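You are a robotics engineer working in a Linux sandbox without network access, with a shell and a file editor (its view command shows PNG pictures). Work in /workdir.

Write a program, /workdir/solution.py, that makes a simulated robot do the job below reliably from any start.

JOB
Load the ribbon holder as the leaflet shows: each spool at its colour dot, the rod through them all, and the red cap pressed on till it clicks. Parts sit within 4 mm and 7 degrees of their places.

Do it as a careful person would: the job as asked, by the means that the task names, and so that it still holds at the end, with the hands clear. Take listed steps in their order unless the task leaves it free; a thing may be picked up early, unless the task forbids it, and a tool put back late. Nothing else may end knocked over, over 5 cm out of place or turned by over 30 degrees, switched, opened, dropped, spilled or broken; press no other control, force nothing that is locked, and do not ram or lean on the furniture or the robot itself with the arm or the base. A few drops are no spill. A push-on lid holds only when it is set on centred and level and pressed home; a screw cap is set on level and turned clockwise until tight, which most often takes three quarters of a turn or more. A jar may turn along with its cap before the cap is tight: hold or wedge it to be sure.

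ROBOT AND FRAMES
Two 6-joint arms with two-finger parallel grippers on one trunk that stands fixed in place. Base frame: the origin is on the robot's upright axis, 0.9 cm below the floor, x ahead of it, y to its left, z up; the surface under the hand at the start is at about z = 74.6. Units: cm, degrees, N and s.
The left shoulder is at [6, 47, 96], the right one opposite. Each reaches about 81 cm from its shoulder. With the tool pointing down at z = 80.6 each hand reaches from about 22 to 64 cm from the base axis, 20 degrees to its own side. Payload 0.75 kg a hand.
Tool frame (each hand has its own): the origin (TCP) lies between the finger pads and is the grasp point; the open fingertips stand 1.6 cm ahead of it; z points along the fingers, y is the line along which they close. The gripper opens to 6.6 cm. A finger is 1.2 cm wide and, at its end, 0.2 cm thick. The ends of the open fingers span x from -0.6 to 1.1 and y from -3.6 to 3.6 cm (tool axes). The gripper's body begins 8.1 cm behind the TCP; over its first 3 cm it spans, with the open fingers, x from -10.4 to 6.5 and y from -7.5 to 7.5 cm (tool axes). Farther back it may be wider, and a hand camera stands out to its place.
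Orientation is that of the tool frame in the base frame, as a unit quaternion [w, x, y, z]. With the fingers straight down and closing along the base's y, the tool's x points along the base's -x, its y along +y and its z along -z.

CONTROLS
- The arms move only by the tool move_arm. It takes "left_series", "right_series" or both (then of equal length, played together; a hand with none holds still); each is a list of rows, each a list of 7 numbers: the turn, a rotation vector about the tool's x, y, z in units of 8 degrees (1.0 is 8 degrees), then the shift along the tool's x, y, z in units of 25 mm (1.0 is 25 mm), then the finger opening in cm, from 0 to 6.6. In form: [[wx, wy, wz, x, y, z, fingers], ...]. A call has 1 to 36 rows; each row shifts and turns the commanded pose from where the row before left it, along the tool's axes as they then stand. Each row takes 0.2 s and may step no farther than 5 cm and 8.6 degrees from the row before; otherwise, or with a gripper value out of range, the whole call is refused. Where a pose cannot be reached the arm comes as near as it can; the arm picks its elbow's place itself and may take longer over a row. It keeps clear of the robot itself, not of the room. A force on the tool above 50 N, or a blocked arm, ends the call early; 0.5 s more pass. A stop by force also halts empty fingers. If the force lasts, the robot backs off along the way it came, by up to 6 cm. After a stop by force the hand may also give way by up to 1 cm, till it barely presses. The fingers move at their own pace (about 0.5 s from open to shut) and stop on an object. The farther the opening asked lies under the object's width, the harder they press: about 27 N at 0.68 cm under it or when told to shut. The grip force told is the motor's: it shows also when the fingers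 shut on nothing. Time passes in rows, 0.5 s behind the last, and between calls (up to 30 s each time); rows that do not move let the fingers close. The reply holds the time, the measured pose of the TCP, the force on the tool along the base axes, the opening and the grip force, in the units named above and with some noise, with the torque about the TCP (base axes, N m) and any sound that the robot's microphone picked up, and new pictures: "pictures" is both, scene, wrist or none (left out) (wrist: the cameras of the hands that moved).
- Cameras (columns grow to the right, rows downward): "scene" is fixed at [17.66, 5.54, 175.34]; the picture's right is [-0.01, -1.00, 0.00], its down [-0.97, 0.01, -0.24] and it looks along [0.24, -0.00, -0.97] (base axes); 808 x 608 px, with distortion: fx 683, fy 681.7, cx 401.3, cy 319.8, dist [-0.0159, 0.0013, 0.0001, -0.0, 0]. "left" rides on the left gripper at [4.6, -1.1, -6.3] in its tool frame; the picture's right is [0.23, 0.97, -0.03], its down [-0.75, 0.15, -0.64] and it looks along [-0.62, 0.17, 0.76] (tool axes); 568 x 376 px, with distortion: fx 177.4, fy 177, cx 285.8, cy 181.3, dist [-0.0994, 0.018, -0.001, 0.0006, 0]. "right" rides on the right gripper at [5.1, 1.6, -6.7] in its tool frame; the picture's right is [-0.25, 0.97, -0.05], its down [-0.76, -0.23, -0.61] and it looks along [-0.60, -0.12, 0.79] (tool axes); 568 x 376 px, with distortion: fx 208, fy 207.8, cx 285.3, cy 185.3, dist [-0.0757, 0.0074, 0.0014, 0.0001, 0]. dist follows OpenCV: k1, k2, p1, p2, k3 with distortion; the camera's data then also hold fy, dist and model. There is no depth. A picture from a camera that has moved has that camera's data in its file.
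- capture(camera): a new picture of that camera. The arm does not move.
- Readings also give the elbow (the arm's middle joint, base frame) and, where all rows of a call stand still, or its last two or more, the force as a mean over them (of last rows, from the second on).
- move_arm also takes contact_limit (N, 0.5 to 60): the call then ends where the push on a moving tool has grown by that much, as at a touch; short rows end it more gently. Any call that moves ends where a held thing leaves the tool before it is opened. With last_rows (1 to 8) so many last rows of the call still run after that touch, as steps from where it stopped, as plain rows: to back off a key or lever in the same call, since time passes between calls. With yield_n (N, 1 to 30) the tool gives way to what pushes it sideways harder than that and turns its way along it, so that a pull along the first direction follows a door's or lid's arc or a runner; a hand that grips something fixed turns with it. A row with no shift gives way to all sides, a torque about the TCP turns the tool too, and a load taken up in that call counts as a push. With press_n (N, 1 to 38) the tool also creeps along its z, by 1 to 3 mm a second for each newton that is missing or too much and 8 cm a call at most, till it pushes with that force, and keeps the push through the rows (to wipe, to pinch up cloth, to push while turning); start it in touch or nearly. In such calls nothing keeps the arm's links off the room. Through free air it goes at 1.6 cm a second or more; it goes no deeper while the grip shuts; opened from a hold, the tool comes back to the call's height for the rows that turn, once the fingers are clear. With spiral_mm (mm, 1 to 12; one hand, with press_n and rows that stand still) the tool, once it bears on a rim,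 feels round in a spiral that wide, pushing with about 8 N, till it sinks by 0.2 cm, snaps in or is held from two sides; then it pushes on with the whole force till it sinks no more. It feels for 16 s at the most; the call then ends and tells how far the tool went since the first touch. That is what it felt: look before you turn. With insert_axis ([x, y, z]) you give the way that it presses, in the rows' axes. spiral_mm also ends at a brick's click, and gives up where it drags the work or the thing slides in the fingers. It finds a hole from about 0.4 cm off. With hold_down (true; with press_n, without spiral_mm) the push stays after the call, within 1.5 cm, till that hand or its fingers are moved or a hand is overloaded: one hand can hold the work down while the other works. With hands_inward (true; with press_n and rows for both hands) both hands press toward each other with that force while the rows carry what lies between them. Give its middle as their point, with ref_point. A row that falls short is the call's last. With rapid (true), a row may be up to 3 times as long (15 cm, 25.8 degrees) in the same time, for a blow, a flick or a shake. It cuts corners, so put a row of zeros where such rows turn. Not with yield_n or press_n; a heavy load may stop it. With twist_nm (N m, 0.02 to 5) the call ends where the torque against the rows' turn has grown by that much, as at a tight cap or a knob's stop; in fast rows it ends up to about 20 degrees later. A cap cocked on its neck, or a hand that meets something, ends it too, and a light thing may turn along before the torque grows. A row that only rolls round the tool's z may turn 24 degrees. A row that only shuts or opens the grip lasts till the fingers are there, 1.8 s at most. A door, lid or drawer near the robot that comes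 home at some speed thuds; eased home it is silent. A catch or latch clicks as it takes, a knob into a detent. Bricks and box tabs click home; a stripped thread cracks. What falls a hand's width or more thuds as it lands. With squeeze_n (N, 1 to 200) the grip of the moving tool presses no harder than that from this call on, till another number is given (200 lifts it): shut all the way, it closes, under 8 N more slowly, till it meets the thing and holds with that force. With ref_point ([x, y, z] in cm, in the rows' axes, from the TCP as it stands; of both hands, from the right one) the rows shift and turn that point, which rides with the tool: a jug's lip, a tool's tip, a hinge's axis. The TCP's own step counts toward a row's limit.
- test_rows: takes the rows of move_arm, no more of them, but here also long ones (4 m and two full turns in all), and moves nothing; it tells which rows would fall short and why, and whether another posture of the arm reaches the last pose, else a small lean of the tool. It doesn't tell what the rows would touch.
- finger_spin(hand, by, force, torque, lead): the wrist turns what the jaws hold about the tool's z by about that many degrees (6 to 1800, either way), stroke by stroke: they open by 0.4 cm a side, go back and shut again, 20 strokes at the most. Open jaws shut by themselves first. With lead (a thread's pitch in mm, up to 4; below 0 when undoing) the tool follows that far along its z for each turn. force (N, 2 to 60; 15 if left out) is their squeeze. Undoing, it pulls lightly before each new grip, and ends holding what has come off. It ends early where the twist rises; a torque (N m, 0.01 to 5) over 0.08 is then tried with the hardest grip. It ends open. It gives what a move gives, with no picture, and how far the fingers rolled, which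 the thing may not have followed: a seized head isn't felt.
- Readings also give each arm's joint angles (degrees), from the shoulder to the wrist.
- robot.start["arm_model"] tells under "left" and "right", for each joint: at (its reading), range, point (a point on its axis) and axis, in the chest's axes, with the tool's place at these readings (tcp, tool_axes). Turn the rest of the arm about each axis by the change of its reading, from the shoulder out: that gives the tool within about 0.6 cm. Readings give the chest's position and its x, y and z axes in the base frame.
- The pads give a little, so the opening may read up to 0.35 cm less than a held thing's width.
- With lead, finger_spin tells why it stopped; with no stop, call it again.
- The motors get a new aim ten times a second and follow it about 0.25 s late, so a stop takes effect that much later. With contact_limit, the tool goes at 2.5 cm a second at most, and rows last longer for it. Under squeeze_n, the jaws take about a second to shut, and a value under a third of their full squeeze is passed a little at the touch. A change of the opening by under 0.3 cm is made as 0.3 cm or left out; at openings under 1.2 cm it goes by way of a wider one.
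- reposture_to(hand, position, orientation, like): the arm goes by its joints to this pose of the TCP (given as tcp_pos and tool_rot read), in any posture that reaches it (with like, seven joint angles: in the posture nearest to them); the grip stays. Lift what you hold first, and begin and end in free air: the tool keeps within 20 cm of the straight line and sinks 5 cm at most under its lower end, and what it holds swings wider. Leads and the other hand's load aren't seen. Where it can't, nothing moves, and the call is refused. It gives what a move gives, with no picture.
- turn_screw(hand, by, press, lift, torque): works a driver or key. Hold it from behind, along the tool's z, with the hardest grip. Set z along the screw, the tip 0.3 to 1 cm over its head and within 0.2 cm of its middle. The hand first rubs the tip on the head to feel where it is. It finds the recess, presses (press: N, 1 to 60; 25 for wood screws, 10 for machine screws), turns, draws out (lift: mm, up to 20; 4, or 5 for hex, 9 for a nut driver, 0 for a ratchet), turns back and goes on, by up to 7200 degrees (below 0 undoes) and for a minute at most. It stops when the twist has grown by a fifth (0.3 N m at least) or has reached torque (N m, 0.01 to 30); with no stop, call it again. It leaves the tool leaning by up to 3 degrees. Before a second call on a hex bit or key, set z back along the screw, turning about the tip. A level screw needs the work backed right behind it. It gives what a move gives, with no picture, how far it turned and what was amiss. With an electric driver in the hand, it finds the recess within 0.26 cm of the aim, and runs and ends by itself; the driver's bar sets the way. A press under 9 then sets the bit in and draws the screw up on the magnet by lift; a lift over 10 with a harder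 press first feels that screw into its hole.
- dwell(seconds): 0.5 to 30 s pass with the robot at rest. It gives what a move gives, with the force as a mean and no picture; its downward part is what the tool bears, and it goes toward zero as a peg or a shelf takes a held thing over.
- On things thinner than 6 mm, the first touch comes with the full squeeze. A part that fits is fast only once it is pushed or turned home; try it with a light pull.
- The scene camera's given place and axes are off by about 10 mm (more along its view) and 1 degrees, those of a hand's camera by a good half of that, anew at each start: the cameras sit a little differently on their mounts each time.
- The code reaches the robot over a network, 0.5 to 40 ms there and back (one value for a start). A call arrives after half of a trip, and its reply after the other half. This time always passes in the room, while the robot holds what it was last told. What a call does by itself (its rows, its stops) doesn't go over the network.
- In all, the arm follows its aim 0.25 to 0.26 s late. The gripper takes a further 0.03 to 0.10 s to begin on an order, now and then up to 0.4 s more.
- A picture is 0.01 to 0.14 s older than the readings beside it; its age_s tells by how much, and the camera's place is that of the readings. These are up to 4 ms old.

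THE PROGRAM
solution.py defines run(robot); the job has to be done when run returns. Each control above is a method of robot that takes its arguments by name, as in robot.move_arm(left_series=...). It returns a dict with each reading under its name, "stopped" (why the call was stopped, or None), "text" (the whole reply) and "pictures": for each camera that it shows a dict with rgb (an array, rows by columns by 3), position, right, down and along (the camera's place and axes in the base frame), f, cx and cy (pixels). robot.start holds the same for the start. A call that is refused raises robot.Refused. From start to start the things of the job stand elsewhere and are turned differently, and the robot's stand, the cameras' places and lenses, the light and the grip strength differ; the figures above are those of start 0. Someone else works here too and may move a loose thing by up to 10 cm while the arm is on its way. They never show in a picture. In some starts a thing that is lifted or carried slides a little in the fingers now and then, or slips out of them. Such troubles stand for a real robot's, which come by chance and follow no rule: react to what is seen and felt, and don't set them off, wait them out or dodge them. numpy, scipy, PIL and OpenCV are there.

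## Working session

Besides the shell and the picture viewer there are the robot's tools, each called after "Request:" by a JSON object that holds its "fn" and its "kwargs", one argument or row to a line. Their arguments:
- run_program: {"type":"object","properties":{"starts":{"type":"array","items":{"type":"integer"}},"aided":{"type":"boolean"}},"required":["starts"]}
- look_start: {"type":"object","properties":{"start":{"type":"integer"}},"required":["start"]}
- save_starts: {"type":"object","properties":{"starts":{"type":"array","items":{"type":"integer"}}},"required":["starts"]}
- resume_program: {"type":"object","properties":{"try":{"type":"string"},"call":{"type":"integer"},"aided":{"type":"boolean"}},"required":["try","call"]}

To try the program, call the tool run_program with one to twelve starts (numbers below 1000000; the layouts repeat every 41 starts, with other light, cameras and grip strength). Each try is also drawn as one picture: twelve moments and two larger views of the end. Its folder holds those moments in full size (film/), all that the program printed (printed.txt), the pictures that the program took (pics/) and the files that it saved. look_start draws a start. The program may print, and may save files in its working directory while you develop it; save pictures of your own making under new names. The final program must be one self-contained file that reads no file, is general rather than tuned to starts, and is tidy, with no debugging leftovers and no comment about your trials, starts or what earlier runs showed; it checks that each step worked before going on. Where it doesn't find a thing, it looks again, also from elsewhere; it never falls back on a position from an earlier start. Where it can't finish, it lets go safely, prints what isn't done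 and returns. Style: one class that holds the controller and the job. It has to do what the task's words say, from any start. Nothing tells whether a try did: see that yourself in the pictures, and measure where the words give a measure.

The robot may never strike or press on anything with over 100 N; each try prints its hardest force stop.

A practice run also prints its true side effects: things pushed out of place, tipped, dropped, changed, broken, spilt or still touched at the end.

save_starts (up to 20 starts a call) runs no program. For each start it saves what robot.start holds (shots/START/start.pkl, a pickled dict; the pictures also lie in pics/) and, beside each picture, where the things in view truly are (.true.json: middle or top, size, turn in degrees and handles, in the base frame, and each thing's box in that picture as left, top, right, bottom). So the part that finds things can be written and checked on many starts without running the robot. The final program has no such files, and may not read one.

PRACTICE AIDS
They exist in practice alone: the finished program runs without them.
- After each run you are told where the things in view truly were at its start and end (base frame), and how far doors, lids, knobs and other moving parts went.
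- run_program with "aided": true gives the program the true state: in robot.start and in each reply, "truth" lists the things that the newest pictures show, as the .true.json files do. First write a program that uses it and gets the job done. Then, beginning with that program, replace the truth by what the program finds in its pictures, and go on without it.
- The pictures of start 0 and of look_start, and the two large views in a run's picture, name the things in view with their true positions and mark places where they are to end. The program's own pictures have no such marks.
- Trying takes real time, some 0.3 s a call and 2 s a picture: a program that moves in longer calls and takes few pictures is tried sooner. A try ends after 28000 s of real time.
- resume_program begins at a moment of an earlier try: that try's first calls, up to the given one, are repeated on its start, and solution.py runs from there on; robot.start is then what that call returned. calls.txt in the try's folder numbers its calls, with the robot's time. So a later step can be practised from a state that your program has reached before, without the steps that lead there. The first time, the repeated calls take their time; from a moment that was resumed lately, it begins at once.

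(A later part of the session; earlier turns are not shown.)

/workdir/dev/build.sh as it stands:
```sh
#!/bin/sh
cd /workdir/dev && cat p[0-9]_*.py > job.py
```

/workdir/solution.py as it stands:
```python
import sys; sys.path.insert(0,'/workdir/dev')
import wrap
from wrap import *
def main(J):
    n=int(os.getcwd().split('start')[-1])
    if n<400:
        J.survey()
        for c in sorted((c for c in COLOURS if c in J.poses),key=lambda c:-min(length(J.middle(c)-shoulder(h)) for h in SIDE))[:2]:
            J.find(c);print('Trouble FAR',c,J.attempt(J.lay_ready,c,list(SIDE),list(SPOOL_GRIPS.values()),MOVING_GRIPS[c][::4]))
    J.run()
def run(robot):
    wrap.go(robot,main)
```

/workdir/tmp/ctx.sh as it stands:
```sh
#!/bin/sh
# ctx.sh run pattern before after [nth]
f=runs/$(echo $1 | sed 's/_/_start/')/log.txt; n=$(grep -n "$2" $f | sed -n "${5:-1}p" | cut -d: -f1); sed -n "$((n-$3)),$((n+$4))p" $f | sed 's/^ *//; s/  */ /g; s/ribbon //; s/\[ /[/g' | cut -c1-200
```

Request:
{"fn": "run_program", "kwargs": {
  "starts": [407,411,255,264,249,263],
  "aided": true
}}

```text
start 407: the program ran to its end; ended at 765 s after 347 calls; force stops 0; side effects: none; picture: runs/033_start407/film.png
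truly, at the start (base frame, cm): ribbon holder middle [42.0, -10.9, 73.9], turned -118.0 degrees; red ribbon spool middle [47.1, 21.0, 72.0], turned -37.0 degrees; green ribbon spool middle [55.1, 5.9, 72.0], turned -68.0 degrees; yellow ribbon spool middle [48.7, -21.5, 72.0], turned -36.0 degrees; black ribbon spool middle [27.0, -27.9, 72.0], turned 48.0 degrees; blue ribbon spool middle [34.7, -35.6, 72.0], turned 81.0 degrees; ribbon rod middle [33.6, 12.0, 73.1], turned -2.0 degrees; rod end cap middle [32.1, -13.3, 72.6], turned -2.0 degrees; blue project board middle [43.2, -5.5, 71.7], turned -92.0 degrees
truly, at the end (base frame, cm): ribbon holder middle [39.4, -3.9, 73.9], turned -90.0 degrees; red ribbon spool middle [39.4, 1.1, 74.9], turned 0.0 degrees; green ribbon spool middle [39.4, -1.4, 74.9], turned 0.0 degrees; yellow ribbon spool middle [39.4, -4.0, 74.9], turned 180.0 degrees; black ribbon spool middle [39.4, -6.4, 74.9], turned 180.0 degrees; ribbon rod middle [39.4, -3.6, 74.9], turned 0.0 degrees
The holder is loaded.
calls 347 real 736 cpu 41 sim 764.5

start 411: the program ran to its end; ended at 734 s after 342 calls; force stops 0; side effects: none; picture: runs/033_start411/film.png
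truly, at the start (base frame, cm): ribbon holder middle [46.0, -8.8, 83.7], turned -106.0 degrees; red ribbon spool middle [54.1, -28.1, 81.8], turned -93.0 degrees; black ribbon spool middle [50.4, 22.9, 81.8], turned -17.0 degrees; green ribbon spool middle [47.3, -33.4, 81.8], turned 141.0 degrees; blue ribbon spool middle [35.7, -26.1, 81.8], turned 160.0 degrees; yellow ribbon spool middle [67.5, 17.2, 81.3], turned 102.0 degrees; ribbon rod middle [34.6, 8.2, 82.8], turned 4.0 degrees; rod end cap middle [35.9, -17.4, 82.4], turned 4.0 degrees; blue project board middle [45.6, -8.3, 81.5], turned -86.0 degrees
truly, at the end (base frame, cm): ribbon holder middle [43.0, -6.0, 83.7], turned -87.0 degrees; red ribbon spool middle [42.8, -0.9, 84.6], turned -177.0 degrees; black ribbon spool middle [42.9, -3.5, 84.6], turned -177.0 degrees; green ribbon spool middle [43.0, -5.9, 84.6], turned -177.0 degrees; blue ribbon spool middle [43.1, -8.5, 84.6], turned -177.0 degrees; yellow ribbon spool middle [43.2, -11.0, 84.6], turned -177.0 degrees; ribbon rod middle [43.0, -5.6, 84.6], turned 3.0 degrees; rod end cap middle [43.4, -14.2, 84.6], turned 3.0 degrees; blue project board middle [45.6, -8.3, 81.5], turned -86.0 degrees
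The holder is loaded.
calls 342 real 703 cpu 42 sim 734.2

start 255: the program ran to its end; ended at 1028 s after 448 calls; force stops 0; side effects: none; picture: runs/033_start255/film.png
truly, at the start (base frame, cm): ribbon holder middle [51.8, -8.6, 73.2], turned -84.0 degrees; red ribbon spool middle [54.5, -23.3, 71.4], turned 133.0 degrees; black ribbon spool middle [39.5, -15.6, 71.4], turned -141.0 degrees; yellow ribbon spool middle [61.8, 30.5, 71.4], turned -74.0 degrees; green ribbon spool middle [66.5, -16.6, 71.4], turned 34.0 degrees; blue ribbon spool middle [68.9, 19.7, 71.4], turned -115.0 degrees; ribbon rod middle [43.9, 15.6, 72.3], turned 0.0 degrees; rod end cap middle [43.3, -10.6, 71.9], turned 0.0 degrees; blue project board middle [53.7, -2.1, 71.0], turned -90.0 degrees
truly, at the end (base frame, cm): ribbon holder middle [52.0, 0.5, 73.2], turned -89.0 degrees; red ribbon spool middle [51.9, 5.6, 74.1], turned -179.0 degrees; black ribbon spool middle [51.9, 3.1, 74.1], turned 1.0 degrees; yellow ribbon spool middle [52.0, 0.5, 74.1], turned 1.0 degrees; green ribbon spool middle [52.0, -2.0, 74.1], turned 1.0 degrees; blue ribbon spool middle [52.0, -4.6, 74.1], turned 1.0 degrees; ribbon rod middle [52.0, 0.7, 74.1], turned 1.0 degrees; rod end cap middle [52.1, -8.0, 74.1], turned 1.0 degrees
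Trouble FAR 2 True
Trouble FAR 1 True
Trouble: stopped in row 6 (right hand): the held thing left the tool; the commanded pose is now the measured one.
The holder is loaded.
calls 448 real 948 cpu 56 sim 1028.1

start 264: the program ran to its end; ended at 881 s after 401 calls; force stops 0; side effects: none; picture: runs/033_start264/film.png
truly, at the start (base frame, cm): ribbon holder middle [46.3, -8.6, 82.8], turned -165.0 degrees; red ribbon spool middle [55.1, 20.7, 81.0], turned 92.0 degrees; black ribbon spool middle [64.4, -15.5, 81.0], turned -36.0 degrees; yellow ribbon spool middle [61.7, 7.3, 81.0], turned 4.0 degrees; blue ribbon spool middle [43.9, -22.4, 81.0], turned 14.0 degrees; green ribbon spool middle [62.7, -40.7, 81.0], turned 135.0 degrees; ribbon rod middle [40.1, 7.9, 81.9], turned 6.0 degrees; rod end cap middle [42.4, -17.6, 81.5], turned 6.0 degrees; blue project board middle [51.7, -8.2, 80.6], turned -84.0 degrees
truly, at the end (base frame, cm): ribbon holder middle [47.6, -1.0, 82.8], turned -91.0 degrees; red ribbon spool middle [47.6, 4.0, 83.7], turned 179.0 degrees; black ribbon spool middle [47.6, 1.5, 83.7], turned 179.0 degrees; yellow ribbon spool middle [47.6, -0.9, 83.7], turned 179.0 degrees; blue ribbon spool middle [47.5, -3.4, 83.7], turned 179.0 degrees; green ribbon spool middle [47.5, -6.0, 83.7], turned -1.0 degrees; ribbon rod middle [47.6, -0.6, 83.7], turned -1.0 degrees; rod end cap middle [47.5, -9.2, 83.7], turned -1.0 degrees
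Trouble FAR 0 True
Trouble FAR 3 True
The holder is loaded.
calls 401 real 843 cpu 49 sim 881.0

start 249: the program ran to its end; ended at 1106 s after 490 calls; force stops 0; side effects: none; picture: runs/033_start249/film.png
truly, at the start (base frame, cm): ribbon holder middle [48.7, -2.3, 72.1], turned 101.0 degrees; red ribbon spool middle [59.5, 19.8, 70.1], turned -62.0 degrees; yellow ribbon spool middle [54.6, -30.9, 70.1], turned 77.0 degrees; blue ribbon spool middle [55.4, 31.8, 69.9], turned -160.0 degrees; green ribbon spool middle [45.3, -24.2, 70.1], turned 180.0 degrees; black ribbon spool middle [61.6, -13.6, 70.1], turned -44.0 degrees; ribbon rod middle [40.4, 12.0, 71.2], turned 3.0 degrees; rod end cap middle [41.0, -12.6, 70.7], turned 3.0 degrees; blue project board middle [51.6, -4.1, 69.8], turned -87.0 degrees
truly, at the end (base frame, cm): ribbon holder middle [47.7, 0.9, 72.1], turned -86.0 degrees; red ribbon spool middle [47.4, 5.7, 73.1], turned 4.0 degrees; yellow ribbon spool middle [47.6, 3.2, 73.1], turned 4.0 degrees; blue ribbon spool middle [47.7, 0.9, 73.1], turned -176.0 degrees; green ribbon spool middle [47.9, -1.5, 73.1], turned -176.0 degrees; black ribbon spool middle [48.0, -4.0, 73.1], turned -176.0 degrees; ribbon rod middle [47.7, 1.2, 73.1], turned 4.0 degrees; rod end cap middle [48.2, -7.0, 73.1], turned 4.0 degrees
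Trouble FAR 4 True
Trouble FAR 0 True
Trouble: the cap does not click.
The holder is loaded.
calls 490 real 1027 cpu 60 sim 1106.4

start 263: the program ran to its end; ended at 953 s after 417 calls; force stops 0; side effects: none; picture: runs/033_start263/film.png
truly, at the start (base frame, cm): ribbon holder middle [44.8, -3.1, 75.1], turned -41.0 degrees; red ribbon spool middle [65.0, -16.5, 73.1], turned 28.0 degrees; green ribbon spool middle [53.1, -23.0, 73.1], turned -133.0 degrees; blue ribbon spool middle [31.8, 29.0, 73.1], turned -68.0 degrees; yellow ribbon spool middle [47.2, 36.6, 72.6], turned -36.0 degrees; black ribbon spool middle [63.8, -29.8, 73.1], turned -142.0 degrees; ribbon rod middle [29.3, 2.5, 74.2], turned 43.0 degrees; rod end cap middle [45.6, -15.7, 73.7], turned 43.0 degrees; blue project board middle [48.0, -2.6, 72.9], turned -47.0 degrees; leaflet middle [67.7, 18.2, 84.8], turned -45.0 degrees
truly, at the end (base frame, cm): ribbon holder middle [36.3, 9.6, 75.1], turned -91.0 degrees; red ribbon spool middle [36.4, 14.4, 76.1], turned -1.0 degrees; green ribbon spool middle [36.4, 12.0, 76.1], turned -1.0 degrees; blue ribbon spool middle [36.3, 9.6, 76.1], turned 179.0 degrees; yellow ribbon spool middle [36.3, 7.3, 76.1], turned 179.0 degrees; black ribbon spool middle [36.3, 4.9, 76.1], turned 179.0 degrees; ribbon rod middle [36.3, 10.0, 76.1], turned -1.0 degrees; rod end cap middle [36.2, 1.8, 76.1], turned -1.0 degrees
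Trouble FAR 0 True
Trouble FAR 4 True
Trouble: the red spool is not where it was.
The holder is loaded.
calls 417 real 867 cpu 49 sim 953.1
```

```bash
cd /workdir && sh tmp/ctx.sh 033_255 RAISED 6 0 | cut -c1-150; echo ------; sh tmp/ctx.sh 033_249 RAISED 48 30 | grep -v "^\(inspect\|find\|see\) ->" | cut -c1-175
```

```text
[363] slide(right,[44.1 -19.32 74.98]) ..364 miss [-0.5 -0.11 -0.12] [0.94 -0.22 -0.61] F [6.5, 1.8, -6.6]
~[365] rod end cap [43.6, -18.7, 74.2] -> [52.2, -13.8, 74.1] yaw 1.0 tilt 90
[364] travel(right,[52.23 -14.49 74.73]) ..365 miss [-0.11 0.02 0.02] [0.67 0.12 -0.02] F [-8.4, -3.9, 4.8]
~[366] rod end cap [52.2, -13.8, 74.1] -> [52.3, -12.6, 73.7] yaw 0.0 tilt 89
~[368] rod end cap [52.4, -12.4, 73.9] -> [49.4, -13.8, 71.3] yaw -145.0 tilt 90
[368] !! stopped in row 6 (right hand): the held thing left the tool; the commanded pose is now the measured one {'stopped in row 6 (right hand)': 'th
RAISED stopped in row 6 (right hand): the held thing left the tool; the commanded pose is now the measured one in settle
------
fit 339 c365 holder 108 0.92 at [47.12 -0.02 69.59] ax -87.4/-0.3 d [0.3 0.03 0.09 0.15 0.33 0.15] err [-0.08 -0.12 0.49] true yaw -88.0 tilt 0
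fit 340 c365 cap 86 0.93 at [47.62 -11.91 73.54] ax -86.4/-0.1 d [0. 0.43 0.98 -0.2 0.12 -0. ] err [0.02 0.19 0.24] true yaw 3.0 tilt 89
~[366] rod end cap [47.6, -12.1, 73.3] -> [47.5, -10.1, 73.1] yaw 1.0 tilt 90
[365] settle(right,[47.46 -10.91 74.15],[0.05 -1. -0. ],.,5) ..368 miss [-0.05 0.04 0.05] [0.14 -0.18 -0.07] F [-7.9, -5.0, 2.7]
[368] pick(left,rod,.,[46.7 8.71 74.16])
[368] travel(left,[46.52 12.12 79.09]) ..369 miss [0.17 -0.05 -0.06] [0.69 0.26 0.34] F [2.6, -1.8, 1.9]
fit 341 c370 holder 66 0.80 at [47.13 0.13 69.6 ] ax -87.4/-0.3 d [-0.14 0.01 0. -0.15 0.02 0. ] err [-0.07 0.03 0.49] true yaw -88.0 tilt 0
[370] slide(left,[46.59 11.42 77.87]) ..371 miss [-0.03 -0.05 0.19] [0.14 0.16 0.63] F [-6.8, 4.6, 3.4]
[371] settle(left,[46.63 10.57 76.63],[-0.04 0.85 1.23],0.15) ..373 miss [-0. 0.03 0.08] [-0.23 0.4 -0.11] F [-6.8, 4.1, 3.6]
fit 342 c374 holder 47 0.84 at [47.1 -0.02 69.57] ax -87.5/-0.1 d [-0.04 -0.18 -0.1 0.15 -0.04 -0.02] err [-0.1 -0.12 0.47] true yaw -88.0 tilt 0
[374] slide(left,[46.66 9.58 75.35],0.50) ..375 miss [-0.07 -0.18 -0.01] [-0.23 -0.02 0.54] F [-7.3, 4.7, 3.5]
[375] slide(left,[46.7 8.72 74.12],0.50) ..376 miss [-0.04 -0.16 0.07] [-0.11 0.04 -0.21] F [-7.6, 5.3, 3.2]
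[376] open_to(left,0.93,0.40) -> 2.01
[377] press_cap()
PRESS 2.1 [-0.22 2.09] [0.03 0.41 0.04 -0.05] [-0.18 0.09 -0.01 -0. ] [-8.5, 6.3, 4.1] [-5.9, -4.8, 4.1]
PRESS 1.8 [-0.17 1.81] [-0.18 0.57 0.03 -0.02] [-0.16 0.32 -0.06 -0.03] [-2.1, 2.1, 2.7] [-7.1, -4.9, 3.7]
PRESS 1.5 [-0.17 1.51] [-0.24 0.37 0.07 -0.02] [0.07 -0.27 0.06 -0.03] [-1.8, 2.1, 2.3] [-7.5, -5.5, 4.2]
PRESS 1.2 [-0.16 1.25] [-0.35 0.32 0.08 -0.01] [0.09 -0.35 0.09 0.05] [-0.1, 0.7, 3.0] [-7.8, -6.6, 2.8]
PRESS 0.9 [-0.16 0.99] [-0.28 0.09 -0.02 -0. ] [0.17 -0.02 -0.09 0.01] [-2.5, 1.9, 1.1] [-5.7, -3.8, 3.9]
PRESS 0.6 [-0.16 0.82] [-0.36 0.06 -0.01 -0. ] [0.16 0.09 0.03 -0.05] [1.6, -0.7, 0.9] [-9.1, -6.7, 3.7]
~[384] rod end cap [47.6, -8.8, 73.2] -> [47.6, -8.4, 73.2] yaw 2.0 tilt 89
PRESS 0.3 [-0.18 0.39] [-0.19 0.17 0.07 -0.02] [-0.22 -0.08 0.11 -0.07] [2.9, -1.4, 1.3] [-8.5, -5.7, 4.3]
PRESS -0.0 [-0.23 0.26] [-0.19 0.17 0.05 -0.07] [-0.15 -0.06 0. -0.05] [4.2, -1.0, 2.0] [-4.2, -3.7, 2.0]
~[386] rod end cap [47.5, -8.3, 73.2] -> [47.5, -7.9, 73.3] yaw 2.0 tilt 90
PRESS -0.3 [-0.23 -0.13] [-0.17 0.25 0.05 -0.08] [0.13 0.12 0.01 0.01] [2.1, -1.8, 2.0] [-7.7, -6.4, 3.7]
PRESS -0.6 [-0.27 -0.16] [0.02 0.32 -0.08 -0.09] [-0.06 0.04 0.03 -0.01] [-1.3, 1.6, 0.7] [-8.5, -7.6, 4.5]
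PRESS -0.9 [-0.27 -0.2 ] [-0.09 0.17 -0.02 -0.08] [-0.16 -0.22 0.06 -0.09] [2.0, 0.3, 2.2] [-8.7, -9.1, 5.0]
PRESS -1.2 [-0.27 -0.19] [-0.09 0.17 -0.02 -0.08] [-0.32 -0.22 0.15 -0.15] [0.7, -0.5, 3.6] [-9.9, -10.4, 5.8]
PRESS -1.5 [-0.27 -0.2 ] [-0.09 0.17 0.03 -0.09] [-0.26 -0.32 0.15 -0.15] [0.9, 0.6, 1.8] [-7.4, -9.8, 4.3]
PRESS -1.8 [-0.35 -0.28] [-0.18 0.15 0.02 -0.11] [-0.06 0.08 0.13 -0.12] [-1.9, 1.8, 1.9] [-10.2, -12.5, 3.7]
PRESS -2.1 [-0.37 -0.31] [-0.09 0.32 0.06 -0.12] [-0.25 -0.2 0.23 -0.1 ] [4.0, -0.3, 0.9] [-3.9, -10.2, 4.2]
PRESS -2.4 [-0.4 -0.37] [-0.2 0.43 0.11 -0.12] [-0.17 -0.47 0.35 -0.12] [-0.7, 5.0, 1.9] [3.0, -7.1, 0.8]
PRESS -2.7 [-0.47 -0.46] [-0.1 0.12 0.22 -0.1 ] [0.02 -0.55 0.33 -0.09] [2.0, 2.2, 0.8] [1.9, -7.7, 1.2]
PRESS -3.0 [-0.47 -0.47] [-0.1 0.22 0.22 -0.11] [0.12 -0.49 0.31 -0.09] [3.6, 2.1, -0.7] [2.8, -8.3, -0.7]
PRESS -3.3 [-0.47 -0.44] [-0.18 0.41 0.24 -0.11] [-0.06 -0.38 0.12 -0.1 ] [5.2, 2.3, -0.6] [0.0, -11.6, -0.4]
PRESS -3.6 [-0.47 -0.45] [-0. 0.71 0.24 -0.13] [-0.14 -0.41 0.13 -0.11] [5.8, 2.8, 0.2] [2.8, -9.5, 0.3]
PRESS -3.9 [-0.49 -0.49] [0.08 0.68 0.22 -0.12] [-0.14 0.06 0.06 -0.08] [5.4, 4.9, -1.5] [-5.7, -16.2, 1.8]
PRESS -4.2 [-0.49 -0.51] [0.18 0.63 0.23 -0.14] [-0.26 0.46 0.1 -0. ] [6.1, 4.4, -1.1] [-6.6, -17.1, 2.1]
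PRESS -4.5 [-0.52 -0.69] [-0.1 0.38 0.23 -0.13] [-0.26 0.17 0.15 0.01] [5.0, 6.1, -0.1] [-1.4, -15.5, 3.1]
PRESS -4.8 [-0.57 -0.73] [-0.18 0.51 0.24 -0.14] [-0.26 0.01 0.16 0.04] [4.0, 9.2, -1.1] [-3.7, -18.1, 3.7]
PRESS -5.1 [-0.57 -0.74] [-0.18 0.51 0.25 -0.15] [-0.18 -0.23 0.14 0.01] [7.1, 8.5, -0.3] [-6.2, -20.9, 4.5]
PRESS -5.4 [-0.58 -0.75] [-0.1 0.53 0.26 -0.15] [-0.23 -0.33 0.18 -0.01] [3.8, 11.0, 0.7] [-9.0, -22.1, 5.7]
PRESS -5.7 [-0.64 -0.83] [0.17 0.73 0.25 -0.12] [0.18 -0.02 0.26 -0.02] [-0.6, 16.1, -0.3] [-4.9, -21.0, 5.4]
PRESS -6.0 [-0.68 -0.85] [0.26 1.01 0.27 -0.14] [0.26 -0.4 0.39 -0.03] [4.2, 14.1, 0.6] [2.6, -19.2, 5.1]
[405] relax(left,right)
press_cap -> False
~[407] rod end cap [47.9, -7.4, 73.1] -> [47.7, -11.7, 73.2] yaw 2.0 tilt 90
[406] slide(right,[47.52 -12.18 74.14]) ..407 miss [0.05 -0.14 -0.03] [-0.28 -0.22 -0.04] F [8.2, 4.4, -6.4]
RAISED the cap does not click in fit_cap
Trouble: the cap does not click.
[407] work()
[407] release(left)
[407] open_to(left,3.61,0.31) -> 3.67
[408] slide(left,[46.9 10.06 78.73]) ..409 miss [-0.46 -0.13 -0.16] [-0.49 -0.31 0.1 ] F [6.1, -5.6, -5.3]
[409] put_down(right,[47.45 -13.85 71.03])
~[410] rod end cap [47.7, -11.7, 73.3] -> [47.6, -11.9, 76.0] yaw 3.0 tilt 89
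[409] slide(right,[47.52 -12.18 77.14]) ..410 miss [-0.04 -0.34 -0.17] [0.07 -0.91 -0.4 ] F [8.0, 4.4, -6.6]
~[412] rod end cap [47.6, -11.9, 76.0] -> [48.0, -13.3, 72.4] yaw -1.0 tilt 90
[410] travel(right,[47.45 -13.85 73.03]) ..412 miss [0.41 -0.09 0.22] [-0.98 -0.24 -0.16] F [-6.8, -2.1, 4.9]
~[413] rod end cap [48.0, -13.3, 72.4] -> [47.8, -13.2, 70.1] yaw -1.0 tilt 91
[412] slide(right,[47.45 -13.85 70.78],0.40) ..413 miss [0.2 0.05 0.25] [-0.19 0.16 0.08] F [-8.7, -3.7, 8.5]
[413] relax(right)
[414] release(right)
~[415] rod end cap [47.8, -13.2, 70.1] -> [48.5, -13.2, 70.1] yaw -1.0 tilt 90
[414] open_to(right,3.65,0.31) -> 3.63
[415] slide(right,[47.63 -14.97 75.65]) ..416 miss [-0.02 -0.24 -0.03] [-0.14 -0.78 -0.17] F [7.0, 3.4, -5.9]
[416] missing()
[416] find(holder)
[416] inspect(holder,[47.12 -0.02 69.59],20)
[416] look_at(right,[47.12 -0.02 71.86],20)
[416] travel(right,[48.18 -4.72 82.34]) ..417 miss [-0.09 -0.13 -0.22] [-0.58 -1.19 -0.57] F [-9.4, -8.0, 0.5]
fit 343 c418 holder 97 0.89 at [47.38 0.43 69.51] ax -86.6/0.0 d [-0. -0.29 0.76 -0.43 0.28 -0.08] err [-0.12 -0.17 0.41] true yaw -87.0 tilt 0
fit 344 c418 rod 39 1.00 at [46.91 8.28 73.47] ax -86.7/-0.2 d [0. 0.22 -0.07 0.07 0.01 0.02] err [-0.06 -0.12 0.34] true yaw 3.0 tilt 90
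missing -> ['cap']
[418] fit_cap()
[418] find(cap)
[418] inspect(cap,[47.82 -12.83 70.36],20)
```

```bash
cd /workdir && cat > tmp/press.py <<'EOF'
import re,glob,sys,numpy as np
R=[]
for f in sorted(sum((glob.glob(f'runs/{a}*/log.txt') for a in sys.argv[1:]),[])):
    for m in re.finditer(r'press_cap\(\)(.*?)(press_cap -> \w+|RAISED)',open(f).read(),re.S):
        P=[list(map(float,re.findall(r'-?\d+\.?\d*',l))) for l in m[1].split('\n') if l.startswith('PRESS')]
        if len(P)>3 and len(P[-1])==17:
            P=np.array(P);R.append((round(P[-2,2]-P[-1,0],1),f[5:-8].replace('start',''),m[2][-5:],P[:,12].max(),P[:,15].min(),round(max(np.linalg.norm(P[:,11:14],axis=1).max(),np.linalg.norm(P[:,14:],axis=1).max())),abs(P[:,[5,6,9,10]]).max()))
print(len(R),np.percentile([r[0] for r in R],[10,50,75,90]))
for r in sorted(R)[-14:]: print(*r)
EOF
python3 tmp/press.py 018 02 03; grep PRESS runs/033_start249/log.txt | tail -5 | sed 's/  */ /g'
```

```text
66 [1.  2.1 2.6 2.8]
2.6 025_236  True 8.9 -15.8 19 0.23
2.6 027_243  True 10.1 -15.9 25 0.41
2.6 027_260  True 12.6 -16.1 18 0.4
2.6 033_411  True 16.7 -15.9 19 0.19
2.7 020_109  True 14.3 -19.6 22 0.28
2.7 020_110  True 11.1 -19.5 22 0.61
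2.8 022_104  True 16.2 -12.6 20 0.61
2.8 025_241  True 13.7 -21.1 25 0.26
3.0 023_207  True 11.4 -15.6 18 0.41
3.1 018_104  True 13.3 -16.4 20 0.44
3.2 029_403  True 13.1 -14.6 16 0.33
3.8 030_248  True 14.0 -12.1 18 0.35
4.3 033_255  True 9.7 -20.0 24 0.4
5.2 033_249 False 16.1 -22.1 25 0.39
PRESS -1.5 [-0.64 -0.47] [ 0.24 0.57 -0.07 -0.1 ] [-0.12 -0.2 0.06 -0.05] [2.1, 0.1, 0.6] [-5.6, -8.0, 5.5]
PRESS -1.8 [-0.65 -0.48] [ 0.24 0.47 -0.03 -0.11] [-0.02 -0.06 0.09 -0.1 ] [-2.7, 6.0, 4.4] [-9.1, -11.9, 6.2]
PRESS -2.1 [-0.59 -0.47] [ 0.17 0.86 0.07 -0.13] [-0.13 -0.01 0.12 -0.1 ] [-4.0, 7.6, 5.0] [-8.9, -11.6, 5.1]
PRESS -2.4 [-0.56 -0.45] [-0. 1.2 0.2 -0.12] [-0.48 -0.3 0.29 -0.07] [-2.7, 8.7, 6.3] [-8.5, -14.2, 6.5]
PRESS -2.7 [-0.49 -0.48] [-0.35 1.44 0.24 -0.11] [ 0.03 -0.39 0.3 -0.08] [-3.8, 9.3, 5.9] [-7.6, -12.9, 6.1]
```

```bash
cd /workdir && cat dev/final.sh && sh dev/final.sh && wc -l solution.py && python3 -m py_compile solution.py && grep -n "print(" solution.py && sed -n 1,260p solution.py
```

```text
#!/bin/sh
cd /workdir && sh dev/build.sh && grep -v "print('PRESS'" dev/job.py > solution.py && python3 -c "import solution" && rm -rf __pycache__
1500 solution.py
1485:            print(f'Trouble: {trouble}.')
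1496:        print('Not fitted: ' + ', '.join(undone) + '.' if undone else 'The holder is loaded.')
"""Loads the ribbon holder: five spools at their dots, the rod through them, the cap on the rod.

Lengths are in cm and angles in degrees.  A pose is a 4 x 4 matrix in the base frame.  Every part has its
axis along its own x, which runs from the knob's end to the cap's end in the finished holder.
"""
from itertools import compress, permutations, product
from types import SimpleNamespace

import cv2
import numpy as np
from scipy import ndimage
from scipy.optimize import least_squares
from scipy.spatial import ConvexHull
from scipy.spatial.transform import Rotation

# ---------------------------------------------------------------- poses

X, Y, Z = np.eye(3)
inverse = np.linalg.inv


def length(vectors):
    return np.linalg.norm(vectors, axis=-1)


def unit(vectors):
    return vectors / np.maximum(length(vectors), 1e-9)[..., None]


def shift(vector):
    pose = np.eye(4)
    pose[:3, 3] = vector
    return pose


def turn(vector):
    pose = np.eye(4)
    pose[:3, :3] = cv2.Rodrigues(np.radians(vector))[0]
    return pose


def carry(pose, points):
    return np.asarray(points) @ pose[:3, :3].T + pose[:3, 3]


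def stepped(pose, step):
    """The pose after a step [turn, shift] along its own axes."""
    return pose @ shift(step[3:6]) @ turn(step[:3])


def step_between(first, second):
    change = inverse(first) @ second
    return np.r_[Rotation.from_matrix(change[:3, :3]).as_rotvec(degrees=True), change[:3, 3]]


def line(start, goal, pace, twist):
    """Poses from a start (left out) straight to a goal, at most `pace` cm and `twist` degrees apart."""
    step = step_between(start, goal)
    count = int(max(length(step[:3]) / twist, length(step[3:]) / pace)) + 1
    return [stepped(start, step * (k + 1) / count) for k in range(count)]


def bearing(vector):
    return np.degrees(np.arctan2(vector[1], vector[0]))


def angle(first, second):
    return np.degrees(np.arccos(np.clip(unit(first) @ unit(second), -1, 1)))


def aimed(place, axis, up=Z):
    """The pose at a place with its x along an axis and its z as near to `up` as can be."""
    pose = shift(place)
    across = unit(np.cross(up, axis))
    pose[:3, :3] = np.c_[unit(axis), across, np.cross(unit(axis), across)]
    return pose


def tool(place, heading, lean, roll=0):
    """A hand's pose.  A lean over 0 points the fingers toward the heading, with the camera's side down."""
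    return shift(place) @ turn(heading * Z) @ turn(roll * X) @ turn((180 - lean) * Y)


def grid(reach, spacing):
    return np.array(list(product(*[np.arange(-round(r / spacing), round(r / spacing) + 1) * spacing for r in reach])))


# ---------------------------------------------------------------- arms

SIDE = {'left': 1, 'right': -1}
UPPER_ARM, FOREARM, HAND, CRANK = 30.585, 30.0, 19.98, 11.23
JOINT_LOW = np.array([-168, -98, 22, -168, 14, -168])
JOINT_HIGH = np.array([168, 68, 170, 168, 120, 168])
OPEN = 6.6


def shoulder(hand):
    return np.array([6.0, 47.0 * SIDE[hand], 96.0])


def pose_of_joints(hand, joints):
    side = -SIDE[hand]
    elbow = shift(shoulder(hand)) @ turn(side * joints[0] * Z) @ turn((joints[1] + CRANK) * Y) @ shift(UPPER_ARM * Z)
    wrist = elbow @ turn((joints[2] - CRANK - 90) * Y) @ shift(FOREARM * X)
    wrist = wrist @ turn(side * joints[3] * X) @ turn(joints[4] * Y) @ turn(side * joints[5] * X)
    return wrist @ shift(HAND * X) @ turn(90 * Y)


def joints_of_pose(hand, pose):
    """The joint angles for a pose of the hand.  Beyond the arm's reach the elbow comes out nearly straight."""
    wrist = carry(pose, -HAND * Z) - shoulder(hand)
    span = min(length(wrist), UPPER_ARM + FOREARM - 0.2)
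    inner = np.degrees(np.arccos((UPPER_ARM ** 2 + FOREARM ** 2 - span ** 2) / (2 * UPPER_ARM * FOREARM)))
    slope = angle(wrist, Z) - np.degrees(np.arccos((UPPER_ARM ** 2 + span ** 2 - FOREARM ** 2) / (2 * UPPER_ARM * span)))
    rest = turn((inner - slope - 90) * Y) @ turn(-bearing(wrist) * Z) @ pose @ turn(-90 * Y)
    side = -SIDE[hand]
    return np.array([side * bearing(wrist), slope - CRANK, 180 - inner + CRANK,
                     side * bearing([-rest[2, 0], rest[1, 0]]), angle(rest[:3, 0], X),
                     side * bearing([rest[0, 2], rest[0, 1]])])


def still(opening):
    """A row that leaves the hand where it is."""
    return [0.0] * 6 + [float(opening)]


def leeway(hand, pose):
    """By how many degrees the joints stay inside their ranges at this pose."""
    joints = joints_of_pose(hand, pose)
    return min((joints - JOINT_LOW).min(), (JOINT_HIGH - joints).min())


# ---------------------------------------------------------------- shapes

RED, GREEN, BLUE, YELLOW, BLACK, WHITE, WOOD, BOARD = range(8)
COLOURS = {RED: 'red', GREEN: 'green', BLUE: 'blue', YELLOW: 'yellow', BLACK: 'black'}
HOLDER, ROD, CAP = 'holder', 'rod', 'cap'  # the spools go by their colours
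OUTLINE, PAINTED, RIDGE = range(3)

# Sizes of the parts at scale 1; the scales along and across their axes are measured.
BASE = np.array([7.61, 3.637, 1.032])
WALL_IN, WALL_OUT, WALL_SIDE, WALL_TOP = 6.087, 7.055, 2.316, 5.814
PITCH, DIVIDER_SIDE, DIVIDER_TOP = 2.481, 2.2, 2.44
DOT_Y, DOT_RADIUS, HOLE_Z, SEAT_Z = -2.942, 0.483, 3.92, 3.82
SPOOL_RADIUS, SPOOL_HALF, RING_RADIUS, BORE_RADIUS = 2.593, 1.06, 1.59, 0.957
ROD_LENGTH, ROD_RADIUS, KNOB_HALF, KNOB_RADIUS = 17.63, 0.375, 1.0, 1.059
CAP_HALF, CAP_RADIUS, CAP_DEPTH = 1.056, 1.059, 1.4
ROD_HOME = ROD_LENGTH - 2 * KNOB_HALF
THREADED = {ROD: -ROD_HOME, CAP: CAP_DEPTH}  # how far from its seat each of them first touches
FINGERTIP = 1.6
BASE_BEVEL, WALL_BEVEL = 0.13, 0.11


def title(name):
    return COLOURS[name] + ' spool' if name in COLOURS else name


def edge(points, face, other, paint, kind=OUTLINE, radius=0.0):
    """Samples of an edge between two faces, a row each: point, both normals, rounding, paint and kind."""
    return np.hstack([*np.broadcast_arrays(points, face, other), np.tile([radius, paint, kind], (len(points), 1))])


def spokes(count):
    angles = (np.arange(count) + 0.5) * 2 * np.pi / count
    return np.outer(np.cos(angles), Y) + np.outer(np.sin(angles), Z)


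def shape(edges=(), corners=(), paint=WOOD):
    """Edges to look for in a picture, and convex solids (planes, paint) that hide what lies behind them."""
    solids = [(np.unique(ConvexHull(points).equations.round(6), axis=0), paint) for points in corners]
    return SimpleNamespace(edges=np.vstack([np.empty((0, 12)), *edges]), solids=solids)


def joined(*shapes):
    return SimpleNamespace(edges=np.vstack([s.edges for s in shapes]), solids=sum((s.solids for s in shapes), []))


def box(low, high, counts=(0, 0, 0), radius=0.0, margin=0.25):
    middle, half = np.add(low, high) / 2, abs(np.subtract(high, low)) / 2
    edges = []
    for axis, first, second in product(range(3), (-1, 1), (-1, 1)):
        along, face, other = np.roll(np.eye(3), -axis, 0) * [[1], [first], [second]]
        line = np.outer(np.linspace(-1, 1, counts[axis]), along * (half - margin))
        edges.append(edge(middle + (face + other) * (half - radius) + line, face, other, WOOD, radius=radius))
    return shape(edges, [middle + (half - radius / 3) * list(product((-1, 1), repeat=3))])


def drum(start, end, radius, paint, roundings, around, along):
    axis = np.outer(np.linspace(start + roundings[0], end - roundings[1], along), X)
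    edges = [edge(axis, first * Y, second * Z, paint, radius=radius) for first, second in product((-1, 1), repeat=2)]
    corners = []
    for x, face, rounding in zip((start, end), (-X, X), roundings):
        rim = x * X + radius * spokes(around)
        edges.append(edge(rim - rounding * (face + spokes(around)), face, spokes(around), paint, radius=rounding))
        corners.append(x * X + radius * spokes(20) - rounding / 3 * (face + spokes(20)))
    return shape(edges, [np.vstack(corners)], paint)


def scaled(form, scale):
    return SimpleNamespace(edges=form.edges * np.r_[scale, np.ones(6), scale[1], 1, 1],
                           solids=[(planes / np.r_[scale, 1], paint) for planes, paint in form.solids])


def dot_place(slot):
    return np.array([(slot - 2) * PITCH, DOT_Y, BASE[2]])


def holder_shape(order=()):
    parts = [box(BASE * [-1, -1, 0], BASE, (46, 20, 0), BASE_BEVEL, 0.6), box((-WALL_IN, -DIVIDER_SIDE, 0), (WALL_IN, DIVIDER_SIDE, 1.6))]
    for end in (-1, 1):
        parts.append(box((end * WALL_IN, -WALL_SIDE, 0.8), (end * WALL_OUT, WALL_SIDE, WALL_TOP), (3, 20, 14), WALL_BEVEL))
    for x in np.arange(-1.5, 2) * PITCH:
        parts.append(box((x - 0.1, -DIVIDER_SIDE, 0), (x + 0.1, DIVIDER_SIDE, DIVIDER_TOP - 0.05)))
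        parts.append(shape([edge(np.linspace([x, -1.9, DIVIDER_TOP], [x, 1.9, DIVIDER_TOP], 12), Z, X, WOOD, RIDGE)]))
    flat = np.roll(spokes(12), -1, 1)
    parts.append(shape([edge(dot_place(slot) + DOT_RADIUS * flat, Z, flat, colour, PAINTED) for slot, colour in enumerate(order)]))
    return joined(*parts)


def spool_shape(colour):
    """A spool with the white rings on its faces; a ring's nearer half shows even at a grazing angle."""
    rings = []
    for face in (X, -X):
        rings.append(edge(SPOOL_HALF * face + RING_RADIUS * spokes(48), unit(face + 0.25 * spokes(48)), -spokes(48), colour, PAINTED))
        rings.append(edge(SPOOL_HALF * face + RING_RADIUS * spokes(24), face, spokes(24), WHITE, PAINTED))
        rings.append(edge(SPOOL_HALF * face + BORE_RADIUS * spokes(16), face, -spokes(16), WHITE, PAINTED))
    return joined(drum(-SPOOL_HALF, SPOOL_HALF, SPOOL_RADIUS, colour, (0.03, 0.03), 72, 0), shape(rings))


def finger_shape(opening):
    """Both fingers, in the tool's frame: the edges that the hand's camera sees, and a generous hull."""
    lines = [([-0.05, 0, 1.6], [0.7, 0, 1.6], Z, -Y), ([-0.276, 0.03, 1.2], [-1.2, 0.284, -1.4], -X, -Y),
             ([0.935, 0.358, 1.2], [1.463, 1.463, -1.4], X, Y)]
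    hull = [[-0.2, -0.1, 1.7], [1.0, -0.1, 1.7], [1.05, 0.25, 1.7], [-2.9, 0.5, -6.2], [2.0, 0.45, -6.2],
            [2.7, 3.5, -6.2], [-2.9, 3.5, -6.2]]
    edges, corners = [], []
    for mirror in ([1, 1, 1], [1, -1, 1]):
        for start, end, *faces in lines:
            along = unit(np.subtract(end, start))
            faces = [unit(face - along * (face @ along)) * mirror for face in faces]
            edges.append(edge((np.linspace(start, end, 14) + opening / 2 * Y) * mirror, *faces, BLACK))
        corners.append((hull + opening / 2 * Y) * mirror)
    return shape(edges, corners, BLACK)


SHADE = 0.04  # round parts darken toward their outline, so they look this much smaller
ROD_SHAPE = joined(drum(-KNOB_HALF, KNOB_HALF - SHADE, KNOB_RADIUS - 1.5 * SHADE, WOOD, (0.3, 0.3), 36, 12),
                   drum(0, ROD_LENGTH - KNOB_HALF, ROD_RADIUS - SHADE, WOOD, (0.1, 0.3), 10, 48))
CAP_SHAPE = drum(SHADE - CAP_HALF, CAP_HALF - SHADE, CAP_RADIUS - SHADE, RED, (0.1, 0.4), 36, 14)
# The room that the leaflet and the rests of rod and cap may take, in the board's frame.
LEAFLET = shape([], [[[x, y, z] for x in (-24, 24) for y, z in ((11, -10), (29.5, 27), (38, 27), (38, -10))]], WHITE)
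RESTS = joined(box((-25, -12.5, -1), (-8.5, -8.5, 9)), box((6.5, -13.5, -1), (9.7, -8.5, 9)))
RESTING = {ROD: np.array([-17.1, -10.15, 2.1]), CAP: np.array([8.3, -10.6, 1.6])}


# ---------------------------------------------------------------- pictures

# Each paint's range of hues, as log(red / blue) and log(green / the others), taken from the board's hue.
HUES = np.array([[[0.75, -0.25], [1.6, -0.55]], [[0.2, 0.22], [0.0, 0.8]], [[-0.3, -0.1], [-1.2, -0.2]],
                 [[1.25, 0.25], [2.4, 0.7]], [[0.3, 0.0], [0.42, 0.02]], [[0.3, 0.0], [0.42, 0.02]],
```

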